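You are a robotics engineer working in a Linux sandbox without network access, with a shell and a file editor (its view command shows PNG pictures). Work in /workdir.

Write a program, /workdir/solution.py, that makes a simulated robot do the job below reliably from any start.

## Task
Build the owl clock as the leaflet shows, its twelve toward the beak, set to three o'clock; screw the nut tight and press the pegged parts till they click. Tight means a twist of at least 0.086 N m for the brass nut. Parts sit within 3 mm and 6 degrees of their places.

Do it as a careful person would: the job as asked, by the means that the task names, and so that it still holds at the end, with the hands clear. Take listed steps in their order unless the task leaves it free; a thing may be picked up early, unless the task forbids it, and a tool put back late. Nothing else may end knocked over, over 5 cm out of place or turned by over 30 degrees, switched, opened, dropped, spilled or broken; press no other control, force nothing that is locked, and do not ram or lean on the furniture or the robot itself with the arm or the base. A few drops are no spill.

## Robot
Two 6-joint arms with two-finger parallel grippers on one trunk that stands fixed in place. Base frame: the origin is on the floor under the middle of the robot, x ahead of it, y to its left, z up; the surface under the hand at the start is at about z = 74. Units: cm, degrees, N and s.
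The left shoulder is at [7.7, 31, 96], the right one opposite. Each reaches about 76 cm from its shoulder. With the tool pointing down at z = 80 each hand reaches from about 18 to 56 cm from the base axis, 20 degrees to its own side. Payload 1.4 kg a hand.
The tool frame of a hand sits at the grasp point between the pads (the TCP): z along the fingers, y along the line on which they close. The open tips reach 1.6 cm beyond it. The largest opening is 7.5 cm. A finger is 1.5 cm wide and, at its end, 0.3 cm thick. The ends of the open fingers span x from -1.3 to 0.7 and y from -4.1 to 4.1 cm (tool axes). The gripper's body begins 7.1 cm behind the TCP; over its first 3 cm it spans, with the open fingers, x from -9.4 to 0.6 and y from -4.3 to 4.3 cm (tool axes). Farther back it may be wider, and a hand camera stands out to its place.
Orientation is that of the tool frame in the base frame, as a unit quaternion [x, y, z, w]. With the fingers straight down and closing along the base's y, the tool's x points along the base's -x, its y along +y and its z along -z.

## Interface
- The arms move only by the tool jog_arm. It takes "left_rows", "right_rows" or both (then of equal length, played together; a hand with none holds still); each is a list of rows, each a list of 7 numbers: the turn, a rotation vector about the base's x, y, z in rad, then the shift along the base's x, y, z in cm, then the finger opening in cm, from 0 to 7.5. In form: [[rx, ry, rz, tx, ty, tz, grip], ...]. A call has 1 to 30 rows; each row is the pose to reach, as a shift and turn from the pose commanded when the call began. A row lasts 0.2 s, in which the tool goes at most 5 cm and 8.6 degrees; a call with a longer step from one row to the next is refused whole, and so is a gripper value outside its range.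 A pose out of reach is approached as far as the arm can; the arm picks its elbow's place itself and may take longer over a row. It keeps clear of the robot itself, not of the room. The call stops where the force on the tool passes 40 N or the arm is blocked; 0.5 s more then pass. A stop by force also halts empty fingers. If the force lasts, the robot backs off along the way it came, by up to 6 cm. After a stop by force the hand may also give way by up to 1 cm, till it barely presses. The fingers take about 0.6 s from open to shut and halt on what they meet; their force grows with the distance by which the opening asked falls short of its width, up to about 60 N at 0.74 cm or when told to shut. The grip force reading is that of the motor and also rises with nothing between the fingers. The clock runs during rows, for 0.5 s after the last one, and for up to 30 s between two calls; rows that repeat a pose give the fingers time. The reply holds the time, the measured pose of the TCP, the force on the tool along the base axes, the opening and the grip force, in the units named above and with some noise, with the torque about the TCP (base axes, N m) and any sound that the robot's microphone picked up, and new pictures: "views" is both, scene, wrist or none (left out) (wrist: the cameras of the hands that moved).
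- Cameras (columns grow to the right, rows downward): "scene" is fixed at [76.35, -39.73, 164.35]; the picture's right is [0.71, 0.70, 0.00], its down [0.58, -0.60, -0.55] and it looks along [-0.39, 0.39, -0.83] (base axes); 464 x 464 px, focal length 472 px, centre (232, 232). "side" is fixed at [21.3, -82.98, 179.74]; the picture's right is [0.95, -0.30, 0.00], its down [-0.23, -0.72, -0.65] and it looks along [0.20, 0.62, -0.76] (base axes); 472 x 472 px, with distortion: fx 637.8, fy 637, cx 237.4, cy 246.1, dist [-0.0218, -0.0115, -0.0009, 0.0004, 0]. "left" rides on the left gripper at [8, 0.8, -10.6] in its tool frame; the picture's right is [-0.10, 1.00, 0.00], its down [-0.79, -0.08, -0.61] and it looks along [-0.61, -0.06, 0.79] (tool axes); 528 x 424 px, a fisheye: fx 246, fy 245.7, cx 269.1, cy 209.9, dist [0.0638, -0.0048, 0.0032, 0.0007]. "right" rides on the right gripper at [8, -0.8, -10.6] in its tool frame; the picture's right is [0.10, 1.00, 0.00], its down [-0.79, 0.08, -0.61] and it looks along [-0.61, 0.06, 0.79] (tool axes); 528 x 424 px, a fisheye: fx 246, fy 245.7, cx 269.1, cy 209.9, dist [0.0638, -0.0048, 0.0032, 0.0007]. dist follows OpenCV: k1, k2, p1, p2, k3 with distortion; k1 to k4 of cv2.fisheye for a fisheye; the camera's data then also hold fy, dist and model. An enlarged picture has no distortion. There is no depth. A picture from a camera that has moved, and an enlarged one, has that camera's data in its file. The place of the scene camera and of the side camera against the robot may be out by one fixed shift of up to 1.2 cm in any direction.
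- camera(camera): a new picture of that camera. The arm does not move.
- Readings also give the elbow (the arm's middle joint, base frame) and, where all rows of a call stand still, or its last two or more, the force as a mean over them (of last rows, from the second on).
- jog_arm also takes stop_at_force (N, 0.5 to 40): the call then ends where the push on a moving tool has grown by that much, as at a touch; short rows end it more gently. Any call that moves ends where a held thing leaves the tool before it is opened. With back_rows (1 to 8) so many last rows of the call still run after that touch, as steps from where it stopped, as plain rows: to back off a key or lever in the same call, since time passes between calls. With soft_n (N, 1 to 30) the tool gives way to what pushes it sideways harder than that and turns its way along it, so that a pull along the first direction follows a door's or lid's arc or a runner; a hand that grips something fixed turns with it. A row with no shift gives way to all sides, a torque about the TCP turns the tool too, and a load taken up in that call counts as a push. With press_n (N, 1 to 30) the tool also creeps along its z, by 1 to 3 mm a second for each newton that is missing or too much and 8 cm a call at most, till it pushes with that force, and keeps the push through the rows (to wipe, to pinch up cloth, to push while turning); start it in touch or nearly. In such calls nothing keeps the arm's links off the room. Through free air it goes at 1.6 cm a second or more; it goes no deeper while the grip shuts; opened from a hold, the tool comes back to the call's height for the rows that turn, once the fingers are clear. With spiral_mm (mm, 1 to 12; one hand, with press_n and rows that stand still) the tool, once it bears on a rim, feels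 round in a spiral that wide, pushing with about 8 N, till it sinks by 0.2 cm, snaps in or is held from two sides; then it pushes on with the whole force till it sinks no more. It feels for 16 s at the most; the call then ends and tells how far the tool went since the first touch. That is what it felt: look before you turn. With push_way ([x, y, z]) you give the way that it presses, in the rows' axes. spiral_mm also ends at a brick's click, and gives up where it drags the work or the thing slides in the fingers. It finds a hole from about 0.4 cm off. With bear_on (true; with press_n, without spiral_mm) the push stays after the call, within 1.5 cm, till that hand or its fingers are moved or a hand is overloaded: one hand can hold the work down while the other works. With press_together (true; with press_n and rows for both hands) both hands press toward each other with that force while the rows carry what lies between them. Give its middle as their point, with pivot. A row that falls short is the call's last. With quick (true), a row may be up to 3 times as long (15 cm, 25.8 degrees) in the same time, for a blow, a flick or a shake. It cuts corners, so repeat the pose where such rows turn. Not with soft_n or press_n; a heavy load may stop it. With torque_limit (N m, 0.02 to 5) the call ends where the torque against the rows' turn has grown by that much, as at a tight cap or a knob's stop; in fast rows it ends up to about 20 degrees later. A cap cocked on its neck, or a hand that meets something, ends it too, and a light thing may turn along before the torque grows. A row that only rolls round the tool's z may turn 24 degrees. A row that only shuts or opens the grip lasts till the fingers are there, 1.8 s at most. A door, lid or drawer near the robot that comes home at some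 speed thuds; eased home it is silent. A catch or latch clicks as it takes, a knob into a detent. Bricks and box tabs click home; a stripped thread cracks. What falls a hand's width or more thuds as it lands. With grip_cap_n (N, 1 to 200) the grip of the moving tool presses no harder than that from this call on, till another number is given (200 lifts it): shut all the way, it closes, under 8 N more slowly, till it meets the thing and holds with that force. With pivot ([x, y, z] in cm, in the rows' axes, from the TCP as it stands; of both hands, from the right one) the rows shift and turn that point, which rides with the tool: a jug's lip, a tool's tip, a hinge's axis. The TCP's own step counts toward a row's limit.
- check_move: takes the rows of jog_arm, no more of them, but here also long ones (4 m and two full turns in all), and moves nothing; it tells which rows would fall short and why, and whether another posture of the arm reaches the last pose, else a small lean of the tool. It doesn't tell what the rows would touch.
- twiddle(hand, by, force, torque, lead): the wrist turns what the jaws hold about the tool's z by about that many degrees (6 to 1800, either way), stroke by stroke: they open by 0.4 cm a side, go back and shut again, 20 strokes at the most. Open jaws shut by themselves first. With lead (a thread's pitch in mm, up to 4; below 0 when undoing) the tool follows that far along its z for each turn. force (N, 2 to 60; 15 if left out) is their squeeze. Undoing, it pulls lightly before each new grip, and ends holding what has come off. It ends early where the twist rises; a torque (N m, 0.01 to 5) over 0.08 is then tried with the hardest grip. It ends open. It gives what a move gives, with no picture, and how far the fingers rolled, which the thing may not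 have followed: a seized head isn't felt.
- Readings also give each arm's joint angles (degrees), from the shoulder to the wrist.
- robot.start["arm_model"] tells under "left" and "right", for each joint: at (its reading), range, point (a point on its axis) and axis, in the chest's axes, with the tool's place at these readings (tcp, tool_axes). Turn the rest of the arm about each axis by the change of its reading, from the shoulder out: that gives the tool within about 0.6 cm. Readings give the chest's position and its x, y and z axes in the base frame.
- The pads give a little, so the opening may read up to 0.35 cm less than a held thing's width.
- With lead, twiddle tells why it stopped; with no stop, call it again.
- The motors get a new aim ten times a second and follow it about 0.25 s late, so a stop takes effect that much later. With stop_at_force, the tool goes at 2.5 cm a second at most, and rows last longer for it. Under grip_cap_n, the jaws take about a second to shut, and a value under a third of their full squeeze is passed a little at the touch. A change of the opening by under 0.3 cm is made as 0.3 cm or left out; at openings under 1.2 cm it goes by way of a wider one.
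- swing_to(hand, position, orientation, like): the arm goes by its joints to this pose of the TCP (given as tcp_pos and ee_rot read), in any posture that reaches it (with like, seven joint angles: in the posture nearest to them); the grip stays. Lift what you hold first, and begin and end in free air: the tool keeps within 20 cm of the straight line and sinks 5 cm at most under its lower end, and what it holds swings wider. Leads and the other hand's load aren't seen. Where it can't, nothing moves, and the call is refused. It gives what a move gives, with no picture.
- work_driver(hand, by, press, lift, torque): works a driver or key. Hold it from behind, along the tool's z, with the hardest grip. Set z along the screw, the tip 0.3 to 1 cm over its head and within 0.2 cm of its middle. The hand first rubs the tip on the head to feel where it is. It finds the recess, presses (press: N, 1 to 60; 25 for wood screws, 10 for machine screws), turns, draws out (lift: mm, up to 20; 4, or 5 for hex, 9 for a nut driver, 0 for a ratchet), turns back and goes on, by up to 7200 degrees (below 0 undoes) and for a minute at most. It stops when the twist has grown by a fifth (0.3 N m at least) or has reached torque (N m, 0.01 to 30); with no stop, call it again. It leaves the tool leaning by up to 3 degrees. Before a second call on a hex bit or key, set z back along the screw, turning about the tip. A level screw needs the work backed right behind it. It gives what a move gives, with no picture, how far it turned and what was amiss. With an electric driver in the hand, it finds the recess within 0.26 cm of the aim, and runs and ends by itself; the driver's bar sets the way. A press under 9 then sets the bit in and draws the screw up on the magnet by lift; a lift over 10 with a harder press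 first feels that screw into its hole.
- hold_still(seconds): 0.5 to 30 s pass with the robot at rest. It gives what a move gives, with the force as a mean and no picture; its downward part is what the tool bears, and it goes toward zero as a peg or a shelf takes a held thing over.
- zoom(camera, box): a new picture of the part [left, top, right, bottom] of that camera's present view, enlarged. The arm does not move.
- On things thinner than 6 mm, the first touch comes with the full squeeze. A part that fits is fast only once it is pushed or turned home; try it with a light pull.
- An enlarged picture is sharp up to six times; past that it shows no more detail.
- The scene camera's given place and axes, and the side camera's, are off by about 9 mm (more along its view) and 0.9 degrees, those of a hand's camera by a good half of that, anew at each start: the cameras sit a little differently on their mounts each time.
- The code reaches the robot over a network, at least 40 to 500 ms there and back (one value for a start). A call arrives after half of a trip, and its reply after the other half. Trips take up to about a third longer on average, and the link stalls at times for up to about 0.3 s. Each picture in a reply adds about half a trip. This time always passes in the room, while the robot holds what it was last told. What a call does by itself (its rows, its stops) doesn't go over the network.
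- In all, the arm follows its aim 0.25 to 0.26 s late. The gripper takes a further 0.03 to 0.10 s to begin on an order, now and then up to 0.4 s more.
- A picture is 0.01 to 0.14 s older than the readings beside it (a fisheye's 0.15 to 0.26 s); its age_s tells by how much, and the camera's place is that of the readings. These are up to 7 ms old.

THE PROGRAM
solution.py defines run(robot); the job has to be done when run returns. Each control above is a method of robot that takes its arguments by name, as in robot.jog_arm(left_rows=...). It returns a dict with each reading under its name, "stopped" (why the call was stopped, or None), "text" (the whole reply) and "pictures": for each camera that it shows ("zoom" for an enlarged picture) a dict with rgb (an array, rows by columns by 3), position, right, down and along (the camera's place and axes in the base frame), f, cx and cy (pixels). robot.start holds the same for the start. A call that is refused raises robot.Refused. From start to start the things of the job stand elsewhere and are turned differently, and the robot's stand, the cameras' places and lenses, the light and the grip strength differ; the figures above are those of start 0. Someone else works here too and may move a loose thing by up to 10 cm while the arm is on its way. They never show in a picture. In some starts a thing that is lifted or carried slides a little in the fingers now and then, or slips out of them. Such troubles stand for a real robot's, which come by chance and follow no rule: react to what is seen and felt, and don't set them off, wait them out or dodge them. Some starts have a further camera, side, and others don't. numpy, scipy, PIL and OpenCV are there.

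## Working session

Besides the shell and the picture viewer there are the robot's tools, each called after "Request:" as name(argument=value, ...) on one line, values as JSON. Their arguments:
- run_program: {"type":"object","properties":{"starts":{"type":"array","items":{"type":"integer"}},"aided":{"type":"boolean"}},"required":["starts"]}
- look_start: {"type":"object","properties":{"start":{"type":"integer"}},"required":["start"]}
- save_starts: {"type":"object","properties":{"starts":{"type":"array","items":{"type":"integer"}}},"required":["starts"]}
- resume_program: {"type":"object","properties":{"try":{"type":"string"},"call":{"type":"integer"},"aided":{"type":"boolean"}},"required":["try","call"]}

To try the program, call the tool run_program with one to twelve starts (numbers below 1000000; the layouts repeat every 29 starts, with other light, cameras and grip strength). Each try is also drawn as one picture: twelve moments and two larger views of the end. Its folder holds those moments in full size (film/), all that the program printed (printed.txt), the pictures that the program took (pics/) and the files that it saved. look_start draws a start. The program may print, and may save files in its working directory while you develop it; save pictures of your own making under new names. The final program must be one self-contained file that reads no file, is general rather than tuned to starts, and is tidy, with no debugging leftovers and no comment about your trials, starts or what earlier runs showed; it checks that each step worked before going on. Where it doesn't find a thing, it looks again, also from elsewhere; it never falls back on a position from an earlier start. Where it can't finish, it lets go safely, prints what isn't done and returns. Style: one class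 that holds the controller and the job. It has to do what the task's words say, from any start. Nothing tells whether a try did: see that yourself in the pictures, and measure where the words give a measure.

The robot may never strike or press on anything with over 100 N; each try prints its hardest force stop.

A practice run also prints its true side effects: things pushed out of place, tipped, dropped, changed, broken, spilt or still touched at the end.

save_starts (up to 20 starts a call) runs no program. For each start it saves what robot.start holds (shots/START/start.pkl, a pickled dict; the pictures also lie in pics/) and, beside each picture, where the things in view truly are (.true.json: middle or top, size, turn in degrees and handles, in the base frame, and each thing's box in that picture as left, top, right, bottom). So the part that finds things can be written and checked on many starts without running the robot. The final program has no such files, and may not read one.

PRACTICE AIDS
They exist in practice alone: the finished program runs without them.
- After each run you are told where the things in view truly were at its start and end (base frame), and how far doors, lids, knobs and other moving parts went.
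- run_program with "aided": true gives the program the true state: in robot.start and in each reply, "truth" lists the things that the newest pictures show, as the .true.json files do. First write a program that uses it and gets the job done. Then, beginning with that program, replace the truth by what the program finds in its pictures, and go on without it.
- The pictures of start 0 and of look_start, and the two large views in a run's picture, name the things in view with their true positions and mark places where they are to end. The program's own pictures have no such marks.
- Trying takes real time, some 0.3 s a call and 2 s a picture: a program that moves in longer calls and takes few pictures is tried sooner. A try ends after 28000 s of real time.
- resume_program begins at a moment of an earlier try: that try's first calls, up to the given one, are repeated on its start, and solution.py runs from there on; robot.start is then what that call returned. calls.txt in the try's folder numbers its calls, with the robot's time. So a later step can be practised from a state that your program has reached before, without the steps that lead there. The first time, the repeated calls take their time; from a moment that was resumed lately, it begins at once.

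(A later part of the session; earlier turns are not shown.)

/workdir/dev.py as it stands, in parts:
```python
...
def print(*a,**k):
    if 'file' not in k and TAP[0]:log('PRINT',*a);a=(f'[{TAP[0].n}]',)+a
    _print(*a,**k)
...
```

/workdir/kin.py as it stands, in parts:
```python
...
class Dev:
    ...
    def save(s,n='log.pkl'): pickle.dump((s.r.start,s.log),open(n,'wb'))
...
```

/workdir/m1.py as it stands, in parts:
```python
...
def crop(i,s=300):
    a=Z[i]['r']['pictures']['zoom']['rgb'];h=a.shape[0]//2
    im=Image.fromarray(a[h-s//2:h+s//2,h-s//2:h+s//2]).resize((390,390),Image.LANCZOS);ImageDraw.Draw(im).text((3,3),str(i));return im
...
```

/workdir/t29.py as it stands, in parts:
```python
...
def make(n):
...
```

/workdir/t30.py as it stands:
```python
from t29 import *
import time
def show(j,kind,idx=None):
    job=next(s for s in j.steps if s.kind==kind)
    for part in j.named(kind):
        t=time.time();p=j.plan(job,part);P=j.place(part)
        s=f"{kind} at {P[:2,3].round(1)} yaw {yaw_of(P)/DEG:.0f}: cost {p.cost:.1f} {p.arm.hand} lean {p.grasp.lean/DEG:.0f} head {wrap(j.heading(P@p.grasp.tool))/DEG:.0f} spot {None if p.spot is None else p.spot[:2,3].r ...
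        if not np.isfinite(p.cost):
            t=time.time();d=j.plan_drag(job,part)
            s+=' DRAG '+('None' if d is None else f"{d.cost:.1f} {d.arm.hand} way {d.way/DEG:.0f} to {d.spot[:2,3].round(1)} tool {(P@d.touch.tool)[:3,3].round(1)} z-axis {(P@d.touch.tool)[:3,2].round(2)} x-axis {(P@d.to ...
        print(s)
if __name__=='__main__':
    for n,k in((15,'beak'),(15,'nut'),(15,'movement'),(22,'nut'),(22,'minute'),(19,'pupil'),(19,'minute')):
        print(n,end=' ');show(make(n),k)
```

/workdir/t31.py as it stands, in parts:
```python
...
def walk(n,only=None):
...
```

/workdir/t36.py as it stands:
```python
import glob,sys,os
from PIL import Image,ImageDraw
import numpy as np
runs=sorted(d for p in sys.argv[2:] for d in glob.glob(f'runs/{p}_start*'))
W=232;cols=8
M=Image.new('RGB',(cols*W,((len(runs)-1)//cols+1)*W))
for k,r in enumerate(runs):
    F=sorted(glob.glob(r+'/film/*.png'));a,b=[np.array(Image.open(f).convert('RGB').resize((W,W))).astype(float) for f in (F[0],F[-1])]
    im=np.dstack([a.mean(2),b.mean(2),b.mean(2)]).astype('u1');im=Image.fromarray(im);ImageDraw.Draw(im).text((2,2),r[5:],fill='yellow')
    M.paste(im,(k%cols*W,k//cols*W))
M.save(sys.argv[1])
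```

Request:
run_program(starts=[23,24,25,26,27,28,189,193])

```text
start 23: the program ran to its end; ended at 3461 s after 1538 calls; force stops 0; side effects: none; picture: runs/052_start23/film.png
truly, at the start (base frame, cm): owl board middle [42.0, 10.3, 75.4], turned 86.0 degrees; clock face middle [39.7, 31.8, 74.7], turned 83.0 degrees; eye disc middle [26.7, -31.1, 74.4], turned -32.0 degrees; eye disc middle [46.4, -42.3, 74.4], turned 41.0 degrees; clock movement middle [24.6, 38.8, 76.6], turned -3.0 degrees; brass nut middle [20.4, 5.0, 74.4], turned -98.0 degrees; hour hand middle [45.8, 53.0, 74.4], turned 45.0 degrees; minute hand middle [60.6, 32.0, 74.4], turned 180.0 degrees; centre cap middle [54.3, 39.5, 74.5], turned -173.0 degrees; owl wing middle [51.3, -11.6, 74.4], turned 89.0 degrees; owl pupil middle [36.4, -13.5, 74.7], turned -140.0 degrees; owl foot middle [21.5, -19.4, 74.5], turned 89.0 degrees; owl wing middle [34.9, -44.6, 74.4], turned 79.0 degrees; owl pupil middle [46.6, -21.6, 74.7], turned 51.0 degrees; owl foot middle [49.0, -33.3, 74.5], turned 40.0 degrees; owl beak middle [55.4, -20.0, 74.6], turned -166.0 degrees
truly, at the end (base frame, cm): owl board middle [51.5, 7.4, 75.4], turned 82.0 degrees; clock face middle [55.3, 6.9, 77.5], turned 82.0 degrees; eye disc middle [44.4, 11.9, 75.7], turned -40.0 degrees; eye disc middle [43.5, 4.8, 75.7], turned 121.0 degrees; clock movement middle [54.7, 6.9, 77.8], turned 83.0 degrees; brass nut middle [55.4, 6.8, 77.6], turned 126.0 degrees; hour hand middle [55.6, 8.2, 78.5], turned 82.0 degrees; minute hand middle [53.3, 7.1, 79.4], turned 83.0 degrees; centre cap middle [55.4, 6.8, 80.4], turned 164.0 degrees; owl wing middle [56.6, 15.5, 75.7], turned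 82.0 degrees; owl pupil middle [44.5, 11.9, 76.8], turned -101.0 degrees; owl foot middle [63.3, 2.3, 75.7], turned 81.0 degrees; owl wing middle [54.3, -1.9, 75.7], turned 82.0 degrees; owl pupil middle [43.5, 4.8, 76.8], turned -17.0 degrees; owl foot middle [64.2, 9.1, 75.7], turned 83.0 degrees; owl beak middle [47.7, 7.9, 75.8], turned 82.0 degrees
Setback: the movement has gone from under the hand.
Setback: the movement has not gone onto its peg.
Setback: the movement has not gone onto its peg.
Setback: the movement has not gone onto its peg.
Setback: the movement has not gone onto its peg.
Setback: the movement has not gone onto its peg.
The owl clock is built.

start 24: the program ran to its end; ended at 1822 s after 806 calls; force stops 0; side effects: none; picture: runs/052_start24/film.png
truly, at the start (base frame, cm): owl board middle [41.3, -6.9, 75.4], turned -91.0 degrees; clock face middle [53.4, 25.2, 74.7], turned 3.0 degrees; eye disc middle [28.3, -44.8, 74.4], turned 66.0 degrees; eye disc middle [40.9, -36.5, 74.4], turned 76.0 degrees; clock movement middle [30.6, 29.9, 76.6], turned 63.0 degrees; brass nut middle [41.0, 27.2, 74.4], turned -18.0 degrees; hour hand middle [45.1, 43.9, 74.4], turned 126.0 degrees; minute hand middle [27.4, 22.9, 74.4], turned -85.0 degrees; centre cap middle [60.5, 1.8, 74.5], turned -106.0 degrees; owl wing middle [46.7, -22.7, 74.4], turned -93.0 degrees; owl pupil middle [22.0, -23.7, 74.7], turned 142.0 degrees; owl foot middle [42.0, -45.8, 74.5], turned 0.0 degrees; owl wing middle [54.1, -34.6, 74.4], turned -59.0 degrees; owl pupil middle [28.9, -25.8, 74.7], turned 59.0 degrees; owl foot middle [53.8, -43.3, 74.5], turned -77.0 degrees; owl beak middle [36.6, -27.5, 74.6], turned -69.0 degrees
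truly, at the end (base frame, cm): owl board middle [41.2, -6.9, 75.4], turned -91.0 degrees; clock face middle [37.3, -6.8, 77.5], turned -90.0 degrees; eye disc middle [48.7, -10.6, 75.7], turned -77.0 degrees; eye disc middle [48.8, -3.4, 75.7], turned 176.0 degrees; clock movement middle [38.0, -6.8, 77.8], turned -91.0 degrees; brass nut middle [37.3, -6.8, 77.6], turned 86.0 degrees; hour hand middle [37.3, -8.2, 78.5], turned -91.0 degrees; minute hand middle [39.4, -6.9, 79.4], turned -91.0 degrees; centre cap middle [37.3, -6.8, 80.4], turned 88.0 degrees; owl wing middle [37.1, -15.6, 75.7], turned -91.0 degrees; owl pupil middle [48.8, -3.4, 76.8], turned 5.0 degrees; owl foot middle [28.9, -3.3, 75.7], turned -91.0 degrees; owl wing middle [37.3, 2.0, 75.7], turned -91.0 degrees; owl pupil middle [48.7, -10.6, 76.8], turned -77.0 degrees; owl foot middle [28.8, -10.1, 75.7], turned -90.0 degrees; owl beak middle [45.1, -6.9, 75.8], turned -91.0 degrees
Setback: the face is not on its peg.
Setback: the nut is not where it was.
The owl clock is built.

start 25: the program ran to its end; ended at 1610 s after 800 calls; force stops 0; side effects: none; picture: runs/052_start25/film.png
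truly, at the start (base frame, cm): owl board middle [53.8, 15.0, 75.4], turned -91.0 degrees; clock face middle [62.0, 43.2, 74.7], turned -13.0 degrees; eye disc middle [34.9, -20.0, 74.4], turned -131.0 degrees; eye disc middle [46.3, -21.3, 74.4], turned 10.0 degrees; clock movement middle [38.1, 32.8, 76.6], turned -22.0 degrees; brass nut middle [43.4, 49.1, 74.4], turned 87.0 degrees; hour hand middle [51.8, 56.5, 74.4], turned -84.0 degrees; minute hand middle [40.7, 66.5, 74.4], turned 16.0 degrees; centre cap middle [72.9, 57.5, 74.5], turned -139.0 degrees; owl wing middle [53.1, -1.9, 74.4], turned 80.0 degrees; owl pupil middle [55.1, -24.7, 74.7], turned -144.0 degrees; owl foot middle [42.0, -31.0, 74.5], turned -29.0 degrees; owl wing middle [66.3, -10.1, 74.4], turned 34.0 degrees; owl pupil middle [42.5, -3.4, 74.7], turned 109.0 degrees; owl foot middle [36.7, -10.9, 74.5], turned -32.0 degrees; owl beak middle [43.8, -8.0, 74.6], turned 86.0 degrees
truly, at the end (base frame, cm): owl board middle [53.9, 15.0, 75.4], turned -91.0 degrees; clock face middle [49.9, 15.0, 77.5], turned -92.0 degrees; eye disc middle [61.3, 11.3, 75.7], turned -88.0 degrees; eye disc middle [61.4, 18.5, 75.7], turned 57.0 degrees; clock movement middle [50.6, 15.1, 77.8], turned -91.0 degrees; brass nut middle [49.9, 15.1, 77.6], turned 167.0 degrees; hour hand middle [49.9, 13.7, 78.5], turned -91.0 degrees; minute hand middle [52.0, 15.0, 79.4], turned -91.0 degrees; centre cap middle [49.9, 15.1, 80.4], turned -133.0 degrees; owl wing middle [49.6, 6.3, 75.7], turned -91.0 degrees; owl pupil middle [61.5, 18.5, 76.8], turned -54.0 degrees; owl foot middle [41.5, 18.6, 75.7], turned -90.0 degrees; owl wing middle [49.9, 23.9, 75.7], turned -91.0 degrees; owl pupil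 middle [61.3, 11.3, 76.8], turned 92.0 degrees; owl foot middle [41.4, 11.8, 75.7], turned -91.0 degrees; owl beak middle [57.7, 14.9, 75.8], turned -91.0 degrees
Setback: the wing is not where it was.
The owl clock is built.

start 26: the program ran to its end; ended at 1806 s after 788 calls; force stops 0; side effects: none; picture: runs/052_start26/film.png
truly, at the start (base frame, cm): owl board middle [43.6, 7.5, 75.4], turned -87.0 degrees; clock face middle [53.2, 31.3, 74.7], turned 83.0 degrees; eye disc middle [39.5, -21.8, 74.4], turned 97.0 degrees; eye disc middle [49.7, -36.3, 74.4], turned -21.0 degrees; clock movement middle [54.9, 57.9, 76.6], turned -177.0 degrees; brass nut middle [26.9, 27.9, 74.4], turned -15.0 degrees; hour hand middle [28.0, 46.2, 74.4], turned 38.0 degrees; minute hand middle [37.9, 25.9, 74.4], turned -105.0 degrees; centre cap middle [42.5, 30.7, 74.5], turned 126.0 degrees; owl wing middle [37.8, -12.4, 74.4], turned 102.0 degrees; owl pupil middle [34.5, -35.6, 74.7], turned -80.0 degrees; owl foot middle [30.2, -25.0, 74.5], turned 54.0 degrees; owl wing middle [57.2, -9.6, 74.4], turned 85.0 degrees; owl pupil middle [26.8, -16.3, 74.7], turned 75.0 degrees; owl foot middle [63.2, -26.5, 74.5], turned -91.0 degrees; owl beak middle [39.7, -30.3, 74.6], turned -13.0 degrees
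truly, at the end (base frame, cm): owl board middle [43.6, 7.5, 75.4], turned -87.0 degrees; clock face middle [39.7, 7.4, 77.5], turned -87.0 degrees; eye disc middle [51.3, 4.3, 75.7], turned 115.0 degrees; eye disc middle [50.9, 11.5, 75.7], turned -157.0 degrees; clock movement middle [40.3, 7.4, 77.8], turned -87.0 degrees; brass nut middle [39.6, 7.3, 77.6], turned 121.0 degrees; hour hand middle [39.7, 6.0, 78.5], turned -87.0 degrees; minute hand middle [41.7, 7.4, 79.4], turned -87.0 degrees; centre cap middle [39.6, 7.3, 80.4], turned 39.0 degrees; owl wing middle [40.0, -1.5, 75.7], turned -87.0 degrees; owl pupil middle [50.9, 11.5, 76.8], turned 24.0 degrees; owl foot middle [31.4, 3.5, 75.7], turned -88.0 degrees; owl wing middle [39.1, 16.1, 75.7], turned -87.0 degrees; owl pupil middle [51.3, 4.3, 76.8], turned 18.0 degrees; owl foot middle [31.0, 10.3, 75.7], turned -87.0 degrees; owl beak middle [47.4, 7.7, 75.8], turned -87.0 degrees
Setback: the beak is not where it was.
Setback: the movement lies a little elsewhere.
The owl clock is built.

start 27: the program ran to its end; ended at 2005 s after 940 calls; force stops 1, the hardest at 40 N; side effects: none; picture: runs/052_start27/film.png
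truly, at the start (base frame, cm): owl board middle [41.4, -2.5, 75.4], turned 83.0 degrees; clock face middle [49.4, 32.1, 74.7], turned -123.0 degrees; eye disc middle [30.1, -31.0, 74.4], turned 132.0 degrees; eye disc middle [39.2, -21.6, 74.4], turned 81.0 degrees; clock movement middle [36.2, 17.9, 76.6], turned -171.0 degrees; brass nut middle [45.5, 44.6, 74.4], turned 100.0 degrees; hour hand middle [28.5, 45.4, 74.4], turned -154.0 degrees; minute hand middle [36.4, 50.5, 74.4], turned -27.0 degrees; centre cap middle [55.7, 53.0, 74.5], turned -40.0 degrees; owl wing middle [63.1, -3.3, 74.4], turned -10.0 degrees; owl pupil middle [62.7, -32.8, 74.7], turned 53.0 degrees; owl foot middle [28.5, -43.5, 74.5], turned 46.0 degrees; owl wing middle [61.8, -22.3, 74.4], turned 17.0 degrees; owl pupil middle [40.3, -31.6, 74.7], turned -94.0 degrees; owl foot middle [42.1, -40.2, 74.5], turned -143.0 degrees; owl beak middle [56.3, -31.4, 74.6], turned -108.0 degrees
truly, at the end (base frame, cm): owl board middle [41.4, -2.5, 75.4], turned 83.0 degrees; clock face middle [45.3, -3.0, 77.5], turned 82.0 degrees; eye disc middle [34.4, 2.0, 75.7], turned 156.0 degrees; eye disc middle [33.5, -5.1, 75.7], turned 162.0 degrees; clock movement middle [44.7, -2.9, 77.8], turned 83.0 degrees; brass nut middle [45.4, -3.0, 77.6], turned -76.0 degrees; hour hand middle [45.5, -1.6, 78.5], turned 83.0 degrees; minute hand middle [43.3, -2.7, 79.4], turned 83.0 degrees; centre cap middle [45.4, -3.0, 80.4], turned -155.0 degrees; owl wing middle [46.5, 5.8, 75.7], turned 83.0 degrees; owl pupil middle [33.5, -5.2, 76.8], turned 137.0 degrees; owl foot middle [53.3, -7.3, 75.7], turned 84.0 degrees; owl wing middle [44.4, -11.7, 75.7], turned 83.0 degrees; owl pupil middle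 [34.4, 2.0, 76.8], turned -11.0 degrees; owl foot middle [54.2, -0.6, 75.7], turned 84.0 degrees; owl beak middle [37.6, -2.0, 75.8], turned 83.0 degrees
Setback: the hand does not settle where it should.
Setback: the fingers have missed the wing.
Setback: the hand was stopped on its way.
Setback: the wing is not where it was.
Setback: the wing is not where it was.
Setback: the movement lies a little elsewhere.
Setback: the minute has not gone onto its peg.
The owl clock is built.

start 28: the program ran to its end; ended at 1828 s after 459 calls; force stops 0; side effects: none; picture: runs/052_start28/film.png
truly, at the start (base frame, cm): owl board middle [41.9, -4.0, 75.4], turned -83.0 degrees; clock face middle [48.9, 25.5, 74.7], turned -1.0 degrees; eye disc middle [40.6, -46.6, 74.4], turned -20.0 degrees; eye disc middle [36.5, -37.3, 74.4], turned -96.0 degrees; clock movement middle [27.0, 26.3, 76.6], turned -88.0 degrees; brass nut middle [56.7, 35.7, 74.4], turned 5.0 degrees; hour hand middle [32.2, 39.5, 74.4], turned -14.0 degrees; minute hand middle [66.2, 17.2, 74.4], turned -148.0 degrees; centre cap middle [54.1, 16.4, 74.5], turned -8.0 degrees; owl wing middle [46.4, -29.1, 74.4], turned 63.0 degrees; owl pupil middle [48.0, -52.2, 74.7], turned -28.0 degrees; owl foot middle [20.5, -8.5, 74.5], turned 168.0 degrees; owl wing middle [57.2, -35.8, 74.4], turned -21.0 degrees; owl pupil middle [22.4, -30.5, 74.7], turned -137.0 degrees; owl foot middle [28.2, -42.7, 74.5], turned -20.0 degrees; owl beak middle [34.4, -28.7, 74.6], turned -87.0 degrees
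truly, at the end (base frame, cm): owl board middle [41.2, -1.0, 75.4], turned -85.0 degrees; clock face middle [48.9, 25.5, 74.7], turned -1.0 degrees; eye disc middle [40.6, -46.6, 74.4], turned -20.0 degrees; eye disc middle [36.5, -37.3, 74.4], turned -96.0 degrees; clock movement middle [27.0, 26.3, 76.6], turned -88.0 degrees; brass nut middle [56.7, 35.7, 74.4], turned 5.0 degrees; hour hand middle [32.2, 39.5, 74.4], turned -14.0 degrees; minute hand middle [66.2, 17.2, 74.4], turned -148.0 degrees; centre cap middle [54.1, 16.4, 74.5], turned -8.0 degrees; owl wing middle [36.4, 7.4, 75.7], turned -85.0 degrees; owl pupil middle [48.0, -52.2, 74.7], turned -28.0 degrees; owl foot middle [20.5, -8.5, 74.5], turned 168.0 degrees; owl wing middle [38.0, -10.1, 75.7], turned -85.0 degrees; owl pupil middle [22.4, -30.5, 74.7], turned -137.0 degrees; owl foot middle [29.2, -5.5, 75.7], turned -85.0 degrees; owl beak middle [34.4, -28.7, 74.6], turned -87.0 degrees
Setback: the wing has left the fingers.
Setback: the foot is not where it was.
Setback: the foot is hard to get at.
Setback: the foot is not where it was.
Setback: the foot is hard to get at.
Setback: the foot is hard to get at.
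Setback: the foot is hard to get at.
Setback: the foot is hard to get at.
Setback: the foot is hard to get at.
Setback: the foot is hard to get at.
Setback: the foot is hard to get at.
Setback: the foot is hard to get at.
Setback: the foot is hard to get at.
Setback: the foot is hard to get at.
Setback: the foot is hard to get at.
Setback: the foot is hard to get at.
Setback: the foot is hard to get at.
Setback: the foot is hard to get at.
Setback: the foot is hard to get at.
Setback: the foot is hard to get at.
Setback: the foot is hard to get at.
Setback: the foot is hard to get at.
Setback: the foot is hard to get at.
Setback: the foot is hard to get at.
Setback: the foot is hard to get at.
Setback: the foot is hard to get at.
Giving up: the foot cannot be put in its place. Not done: foot, beak, eye, eye, pupil, pupil, movement, face, nut, hour, minute, cap.

start 189: the program ran to its end; ended at 1903 s after 872 calls; force stops 0; side effects: none; picture: runs/052_start189/film.png
truly, at the start (base frame, cm): owl board middle [39.0, 10.0, 75.4], turned -90.0 degrees; clock face middle [50.0, 55.0, 74.7], turned -172.0 degrees; eye disc middle [24.9, -20.5, 74.4], turned 58.0 degrees; eye disc middle [42.8, -26.9, 74.4], turned 51.0 degrees; clock movement middle [25.6, 30.4, 76.6], turned 18.0 degrees; brass nut middle [24.0, 51.8, 74.4], turned -171.0 degrees; hour hand middle [32.4, 51.2, 74.4], turned 97.0 degrees; minute hand middle [45.6, 31.7, 74.4], turned -148.0 degrees; centre cap middle [60.1, 40.8, 74.5], turned -106.0 degrees; owl wing middle [48.6, -13.8, 74.4], turned -131.0 degrees; owl pupil middle [40.4, -5.3, 74.7], turned -14.0 degrees; owl foot middle [30.6, -5.8, 74.5], turned -127.0 degrees; owl wing middle [34.0, -20.8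, 74.4], turned 3.0 degrees; owl pupil middle [61.4, -21.0, 74.7], turned -167.0 degrees; owl foot middle [35.9, -35.0, 74.5], turned 144.0 degrees; owl beak middle [24.0, -34.1, 74.6], turned 31.0 degrees
truly, at the end (base frame, cm): owl board middle [39.0, 9.9, 75.4], turned -90.0 degrees; clock face middle [35.1, 9.9, 77.5], turned -90.0 degrees; eye disc middle [46.5, 6.4, 75.7], turned 44.0 degrees; eye disc middle [46.5, 13.6, 75.7], turned -54.0 degrees; clock movement middle [35.7, 9.9, 77.8], turned -90.0 degrees; brass nut middle [35.0, 9.9, 77.6], turned 175.0 degrees; hour hand middle [35.0, 8.6, 78.5], turned -90.0 degrees; minute hand middle [37.1, 9.9, 79.4], turned -90.0 degrees; centre cap middle [35.0, 9.9, 80.4], turned 164.0 degrees; owl wing middle [34.9, 18.7, 75.7], turned -90.0 degrees; owl pupil middle [46.6, 6.4, 76.8], turned -151.0 degrees; owl foot middle [26.6, 13.3, 75.7], turned -90.0 degrees; owl wing middle [35.0, 1.1, 75.7], turned -90.0 degrees; owl pupil middle [46.5, 13.6, 76.8], turned -155.0 degrees; owl foot middle [26.6, 6.5, 75.7], turned -90.0 degrees; owl beak middle [42.8, 9.9, 75.8], turned -89.0 degrees
Setback: the foot is not where it was.
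Setback: the movement does not find its peg.
Setback: the movement lies a little elsewhere.
The owl clock is built.

start 193: the program ran to its end; ended at 1507 s after 799 calls; force stops 0; side effects: none; picture: runs/052_start193/film.png
truly, at the start (base frame, cm): owl board middle [52.8, 16.4, 75.4], turned -4.0 degrees; clock face middle [60.4, 49.2, 74.7], turned 72.0 degrees; eye disc middle [72.5, 14.9, 74.4], turned 1.0 degrees; eye disc middle [40.5, -20.2, 74.4], turned -66.0 degrees; clock movement middle [39.8, 38.3, 76.6], turned -93.0 degrees; brass nut middle [46.3, 36.7, 74.4], turned 13.0 degrees; hour hand middle [43.2, 49.4, 74.4], turned -99.0 degrees; minute hand middle [75.1, 46.7, 74.4], turned -15.0 degrees; centre cap middle [46.2, 56.3, 74.5], turned 85.0 degrees; owl wing middle [65.1, -17.4, 74.4], turned 168.0 degrees; owl pupil middle [72.7, -4.9, 74.7], turned 98.0 degrees; owl foot middle [54.6, -15.9, 74.5], turned 29.0 degrees; owl wing middle [62.1, -6.0, 74.4], turned 115.0 degrees; owl pupil middle [39.4, -7.7, 74.7], turned -6.0 degrees; owl foot middle [56.7, -28.8, 74.5], turned 134.0 degrees; owl beak middle [45.0, -5.8, 74.6], turned 116.0 degrees
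truly, at the end (base frame, cm): owl board middle [48.9, 17.7, 75.4], turned -30.0 degrees; clock face middle [46.9, 14.2, 77.5], turned -29.0 degrees; eye disc middle [49.5, 26.0, 75.7], turned -30.0 degrees; eye disc middle [55.7, 22.5, 75.7], turned -12.0 degrees; clock movement middle [47.3, 14.8, 77.8], turned -30.0 degrees; brass nut middle [46.9, 14.2, 77.6], turned 48.0 degrees; hour hand middle [48.1, 13.5, 78.5], turned -29.0 degrees; minute hand middle [48.0, 16.0, 79.4], turned -29.0 degrees; centre cap middle [46.9, 14.2, 80.4], turned 86.0 degrees; owl wing middle [39.2, 18.5, 75.7], turned -29.0 degrees; owl pupil middle [49.5, 26.0, 76.8], turned 7.0 degrees; owl foot middle [45.7, 5.2, 75.7], turned -30.0 degrees; owl wing middle [54.5, 9.8, 75.7], turned -30.0 degrees; owl pupil middle [55.7, 22.4, 76.8], turned 40.0 degrees; owl foot middle [39.8, 8.5, 75.7], turned -30.0 degrees; owl beak middle [50.8, 21.0, 75.8], turned -29.0 degrees
Setback: the movement has left the fingers.
The owl clock is built.
```

```bash
cd /workdir; python t36.py tmp/m.png 052; ls runs/052_start28 runs/052_start28/film
```

```text
runs/052_start28:
calls.txt
film
film.png
pics
printed.txt
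solution.py

runs/052_start28/film:
00_0s.png
01_47s.png
02_110s.png
03_161s.png
04_253s.png
05_399s.png
06_572s.png
07_910s.png
08_1090s.png
09_1302s.png
10_1618s.png
11_1828s.png
```

View /workdir/runs/052_start28/film.png

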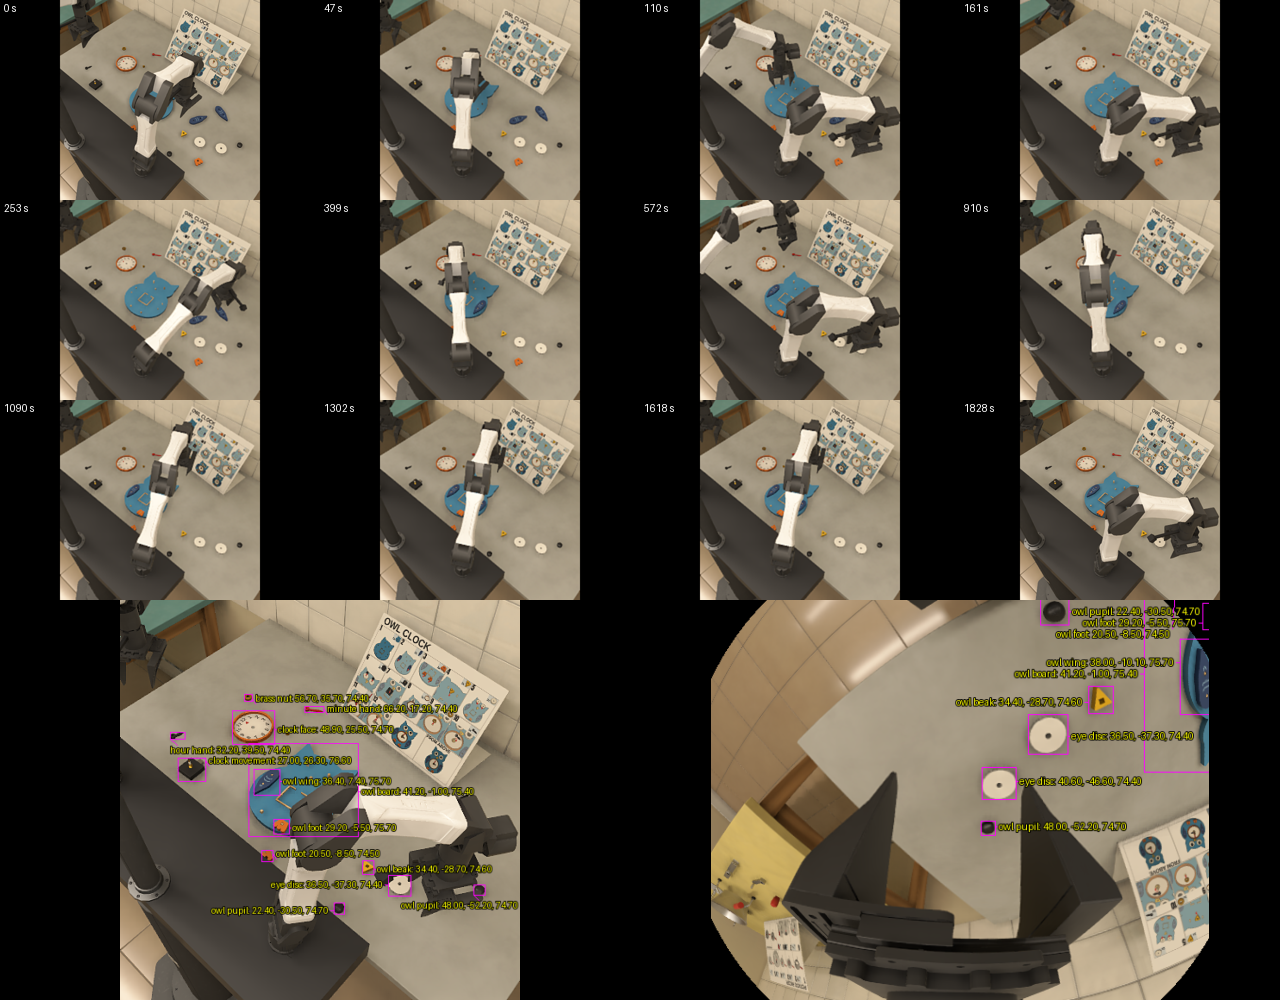

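Request:
save_starts(starts=[23,24,25,26,27,28])

```text
shots/23: start.pkl, pics/000_scene.true.json, pics/000_right.true.json, pics/000_left.true.json, pics/000_side.true.json
shots/24: start.pkl, pics/000_scene.true.json, pics/000_right.true.json, pics/000_left.true.json, pics/000_side.true.json
shots/25: start.pkl, pics/000_scene.true.json, pics/000_right.true.json, pics/000_left.true.json, pics/000_side.true.json
shots/26: start.pkl, pics/000_scene.true.json, pics/000_right.true.json, pics/000_left.true.json, pics/000_side.true.json
shots/27: start.pkl, pics/000_scene.true.json, pics/000_right.true.json, pics/000_left.true.json, pics/000_side.true.json
shots/28: start.pkl, pics/000_scene.true.json, pics/000_right.true.json, pics/000_left.true.json, pics/000_side.true.json
```

```bash
cd /workdir && cat > t39.py <<'EOF'
from t31 import *
for n in range(23,29):
    j=make(n);print(n,[a.shoulder.round(1) for a in j.arms],[(np.degrees(a.limits).round(0)).tolist() for a in j.arms][0])
    walk(n)
walk(28,('foot',))
EOF
python t39.py; cat runs/052_start28/calls.txt | sed -n 150,330p | awk '{printf "%s:%s:%s ",$1,$2,$4}'
```

```text
23 [array([ 6., 30., 96.]), array([  6., -30.,  96.])] [[-148.0, -88.0, 2.0, -88.0, 2.0, -118.0], [173.0, 118.0, 175.0, 88.0, 178.0, 118.0]]
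[0] working cost 3.87
23 foot at [ 21.2 -19.4]: cost 9.0 right lean -36 head -1 spot [ 30. -14.] 7.0s
23 nut at [20.4  5. ]: cost inf left lean -36 head -98 spot None DRAG 10.4 right way 320 to [26.5 -0.1] tool [21.   4.7 76.1] z-axis [-0.54  0.23 -0.81] c 9.0 4.8s
24 [array([ 6., 30., 96.]), array([  6., -30.,  96.])] [[-148.0, -88.0, 2.0, -88.0, 2.0, -118.0], [173.0, 118.0, 175.0, 88.0, 178.0, 118.0]]
[0] working cost 1.45
24 pupil at [ 22.  -23.7]: cost 6.4 right lean -36 head -23 spot [ 28. -24.] 2.6s
25 [array([ 6., 30., 96.]), array([  6., -30.,  96.])] [[-148.0, -88.0, 2.0, -88.0, 2.0, -118.0], [173.0, 118.0, 175.0, 88.0, 178.0, 118.0]]
[0] working cost 24.38
25 wing at [65.9 -9.4]: cost inf left lean -36 head 124 spot None DRAG 3.1 right way 200 to [ 54.6 -13.5] tool [68.2 -9.4 75.7] z-axis [ 0.66  0.24 -0.71] c 1.0 4.1s
25 cap at [72.9 57.5]: cost inf left lean -36 head -139 spot None DRAG 12.6 left way 220 to [62.2 48.5] tool [72.7 57.7 75.8] z-axis [ 0.68  0.57 -0.47] c 6.0 2.1s
26 [array([ 6., 30., 96.]), array([  6., -30.,  96.])] [[-148.0, -88.0, 2.0, -88.0, 2.0, -118.0], [173.0, 118.0, 175.0, 88.0, 178.0, 118.0]]
[0] working cost 2.53
27 [array([ 6., 30., 96.]), array([  6., -30.,  96.])] [[-148.0, -88.0, 2.0, -88.0, 2.0, -118.0], [173.0, 118.0, 175.0, 88.0, 178.0, 118.0]]
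[0] working cost 9.61
27 wing at [63.2 -2.5]: cost inf left lean -36 head 80 spot None DRAG 12.7 right way 240 to [ 56.2 -14.6] tool [63.  -1.  76.3] z-axis [ 0.64  0.45 -0.63] c 9.0 3.5s
27 wing at [ 61.6 -21.5]: cost inf left lean -36 head 107 spot None DRAG 1.0 right way 180 to [ 55.6 -21.5] tool [ 64.2 -22.3  75.8] z-axis [ 0.53 -0.   -0.85] c 0.3 3.8s
28 [array([ 6., 30., 96.]), array([  6., -30.,  96.])] [[-148.0, -88.0, 2.0, -88.0, 2.0, -118.0], [173.0, 118.0, 175.0, 88.0, 178.0, 118.0]]
[0] working cost 2.41
28 foot at [20.4 -8.8]: cost inf left lean -36 head 168 spot None DRAG 14.6 left way 300 to [ 26.4 -19.2] tool [20.7 -8.7 76.3] z-axis [-0.34 -0.22 -0.91] c 9.0 2.6s
28 pupil at [ 22.4 -30.5]: cost 7.1 right lean -36 head 13 spot [ 28. -16.] 1.2s
[0] working cost 2.41
28 foot at [ 28.3 -42.4]: cost 1.8 right lean 0 head 70 spot None 0.1s
28 foot at [20.4 -8.8]: cost inf left lean -36 head 168 spot None DRAG 14.6 left way 300 to [ 26.4 -19.2] tool [20.7 -8.7 76.3] z-axis [-0.34 -0.22 -0.91] c 9.0 2.5s
150:319.6:jog_arm 151:321.2:jog_arm 152:321.3:zoom 153:323.0:jog_arm 154:323.1:zoom 155:329.8:jog_arm 156:329.9:zoom 157:332.9:jog_arm 158:334.9:jog_arm 159:335.7:jog_arm 160:337.5:jog_arm 161:337.5:zoom 162:344.5:jog_arm 163:347.6:jog_arm 164:347.7:zoom 165:350.9:jog_arm 166:351.0:zoom 167:353.0:jog_arm 168:355.0:jog_arm 169:356.8:jog_arm 170:356.8:zoom 171:358.6:jog_arm 172:358.6:zoom 173:361.3:jog_arm 174:362.1:swing_to 175:367.7:jog_arm 176:367.8:camera 177:369.0:zoom 178:378.5:jog_arm 179:378.6:zoom 180:381.8:jog_arm 181:381.8:zoom 182:383.9:jog_arm 183:385.9:jog_arm 184:387.6:jog_arm 185:387.7:zoom 186:389.5:jog_arm 187:389.5:zoom 188:394.6:jog_arm 189:394.7:camera 190:394.9:zoom 191:398.7:jog_arm 192:398.8:camera 193:399.1:zoom 194:403.2:jog_arm 195:405.1:jog_arm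 196:406.4:jog_arm 197:408.0:jog_arm 198:409.6:jog_arm 199:411.4:jog_arm 200:412.9:jog_arm 201:414.5:jog_arm 202:415.9:jog_arm 203:416.8:jog_arm 204:418.7:jog_arm 205:418.7:camera 206:419.0:zoom 207:422.3:jog_arm 208:422.4:camera 209:422.7:zoom 210:436.4:jog_arm 211:436.4:zoom 212:439.9:jog_arm 213:439.9:zoom 214:442.0:jog_arm 215:444.0:jog_arm 216:445.7:jog_arm 217:445.8:zoom 218:447.6:jog_arm 219:447.7:zoom 220:453.4:jog_arm 221:453.4:zoom 222:456.5:jog_arm 223:458.5:jog_arm 224:459.5:jog_arm 225:461.2:jog_arm 226:461.3:zoom 227:467.2:jog_arm 228:467.2:zoom 229:470.6:jog_arm 230:470.7:zoom 231:472.8:jog_arm 232:474.8:jog_arm 233:476.4:jog_arm 234:476.4:zoom 235:478.2:jog_arm 236:478.2:zoom 237:482.3:jog_arm 238:482.4:camera 239:482.7:zoom 240:486.2:jog_arm 241:486.2:camera 242:486.5:zoom 243:488.6:jog_arm 244:489.4:jog_arm 245:491.0:jog_arm 246:492.5:jog_arm 247:494.1:jog_arm 248:495.7:jog_arm 249:497.0:jog_arm 250:497.8:jog_arm 251:499.6:jog_arm 252:499.6:camera 253:499.9:zoom 254:510.4:jog_arm 255:511.9:jog_arm 256:512.7:swing_to 257:519.3:jog_arm 258:521.7:jog_arm 259:521.8:zoom 260:528.4:jog_arm 261:528.4:camera 262:529.4:zoom 263:549.2:jog_arm 264:549.3:camera 265:550.5:zoom 266:572.2:jog_arm 267:572.3:camera 268:573.1:zoom 269:597.1:jog_arm 270:597.2:camera 271:601.2:jog_arm 272:601.3:camera 273:602.5:zoom 274:617.7:jog_arm 275:617.7:camera 276:621.8:jog_arm 277:621.8:camera 278:626.1:jog_arm 279:626.1:camera 280:630.8:jog_arm 281:631.5:swing_to 282:635.0:jog_arm 283:635.0:camera 284:639.6:jog_arm 285:639.7:camera 286:640.8:zoom 287:654.0:zoom 288:679.7:jog_arm 289:679.8:camera 290:680.8:zoom 291:692.8:zoom 292:714.2:jog_arm 293:715.0:swing_to 294:721.8:jog_arm 295:724.0:jog_arm 296:724.0:zoom 297:730.2:jog_arm 298:730.3:camera 299:731.3:zoom 300:747.4:zoom 301:770.5:jog_arm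 302:770.5:camera 303:771.6:zoom 304:789.3:zoom 305:810.3:jog_arm 306:810.4:camera 307:815.7:jog_arm 308:815.7:camera 309:819.9:jog_arm 310:820.0:camera 311:820.9:zoom 312:839.9:jog_arm 313:840.0:camera 314:843.9:jog_arm 315:844.0:camera 316:848.2:jog_arm 317:848.2:camera 318:852.9:jog_arm 319:853.7:swing_to 320:857.1:jog_arm 321:857.1:camera 322:861.7:jog_arm 323:861.7:camera 324:862.9:zoom 325:882.5:zoom 326:901.6:jog_arm 327:901.7:camera 328:905.7:jog_arm 329:905.8:camera 330:910.2:jog_arm 
```

View /workdir/tmp/m.png

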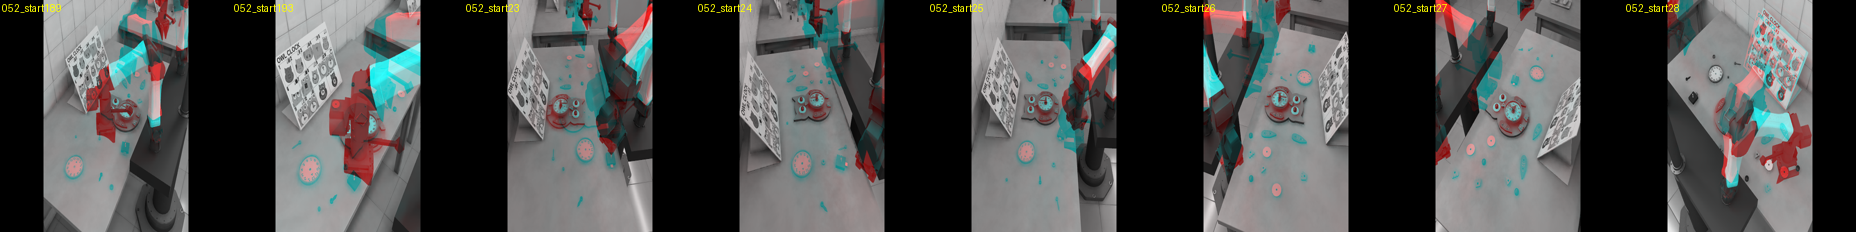

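```bash
cd /workdir && python - <<'EOF'
import glob
from PIL import Image,ImageDraw
import numpy as np
r='runs/052_start28';bx=(180,0,520,300)
F=sorted(glob.glob(r+'/film/*.png'))
a=np.array(Image.open(F[0]).convert('RGB').crop(bx)).astype(float)
row=[]
for f in F[1:]+F[-1:]:
    b=np.array(Image.open(f).convert('RGB').crop(bx)).astype(float)
    im=Image.fromarray(np.dstack([a.mean(2),b.mean(2),b.mean(2)]).astype('u1'));ImageDraw.Draw(im).text((2,2),f[5:],fill='yellow');row.append(np.array(im))
Image.fromarray(np.vstack([np.hstack(row[k:k+4]) for k in (0,4,8)])).save('tmp/m.png')
EOF
ls runs/052_start28/pics | grep png | sed -n 120,175p | tr '\n' ' '; cat pc.py; cat t24.py; cat runs/052_start28/printed.txt | head -5
```

```text
300_left.png 301_zoom.png 303_left.png 304_zoom.png 307_left.png 308_zoom.png 310_left.png 312_left.png 313_zoom.png 316_left.png 318_left.png 320_left.png 325_right.png 327_right.png 328_zoom.png 329_zoom.png 332_right.png 333_zoom.png 334_zoom.png 340_zoom.png 342_left.png 343_zoom.png 344_zoom.png 347_left.png 348_zoom.png 349_zoom.png 351_left.png 354_left.png 356_left.png 357_zoom.png 359_left.png 361_left.png 363_left.png 367_right.png 370_right.png 371_zoom.png 372_zoom.png 374_right.png 376_right.png 379_right.png 381_right.png 383_right.png 385_right.png 386_zoom.png 388_right.png 389_zoom.png 392_right.png 393_zoom.png 395_right.png 396_zoom.png 397_zoom.png 400_right.png 401_zoom.png 402_zoom.png 404_right.png 405_zoom.png "pc.py run : list pictures with camera places"
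import sys,glob,json,numpy as np
d,a,b=sys.argv[1],int(sys.argv[2]),int(sys.argv[3])
for f in sorted(glob.glob(f'runs/{d}/pics/*.json'),key=lambda f:int(f.split('/')[-1].split('_')[0])):
    n=f.split('/')[-1][:-5]
    if a<=int(n.split('_')[0])<=b:
        j=json.load(open(f));print(n,np.round(j['position'],1).tolist(),round(j['along'][2],2),end=' | ')
from dev import *
from collections import Counter
D=sum((pickle.load(open(f'runs/037_start{s}/body.pkl','rb')) for s in (43,30)),[])
print(Counter(re.sub(r'[\d.]+ (cm|deg)','',t.split('hand ')[1])[:90] for *_,t in D).most_common(6))
S=[]
for hand,sh,mount,A,B,t in D:
    m=re.search(r"short: row 4 \(row 4: the arm would meet the robot's body; short by ([\d.]+) cm and 0.0",t)
    if m:
        T=B.copy();T[0,3]+=float(m[1]);s=np.sign(sh[1])
        if s<0:M=np.diag([1,-1,1,1.]);T=M@T@M
        S.append(T)
S=np.array(S);pickle.dump(S,open('tmp/body.pkl','wb'));print(len(S),D[0][2][:3,3])
P=lambda p:S[:,:3,3]+S[:,:3,:3]@np.array(p,float)
im=np.full((700,1300,3),255,'u1')
for k,(name,p) in enumerate((('tcp',[0,0,0]),('wrist',WRIST_IN_TOOL),('cam',[8,.8,-10.6]),('body',[-4.4,0,-9]))):
    for x,y,z in P(p):
        cv2.circle(im,(int(k*320+(x-8)*10),int(480-y*9)),2,(int(np.clip((z-P(p)[:,2].min())*16,0,255)),0,120),-1)
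    cv2.putText(im,name,(k*320+100,20),0,.6,(0,0,0))
    for x in (10,20,30):cv2.line(im,(k*320+(x-8)*10,30),(k*320+(x-8)*10,690),(190,190,190))
for y in range(-20,50,10):cv2.line(im,(0,480-y*9),(1300,480-y*9),(190,190,190));cv2.putText(im,str(y),(0,480-y*9),0,.4,(0,0,0))
Image.fromarray(im).save('tmp/m.png')
Setback: the wing has left the fingers.
Setback: the foot is not where it was.
Setback: the foot is hard to get at.
Setback: the foot is not where it was.
Setback: the foot is hard to get at.
```

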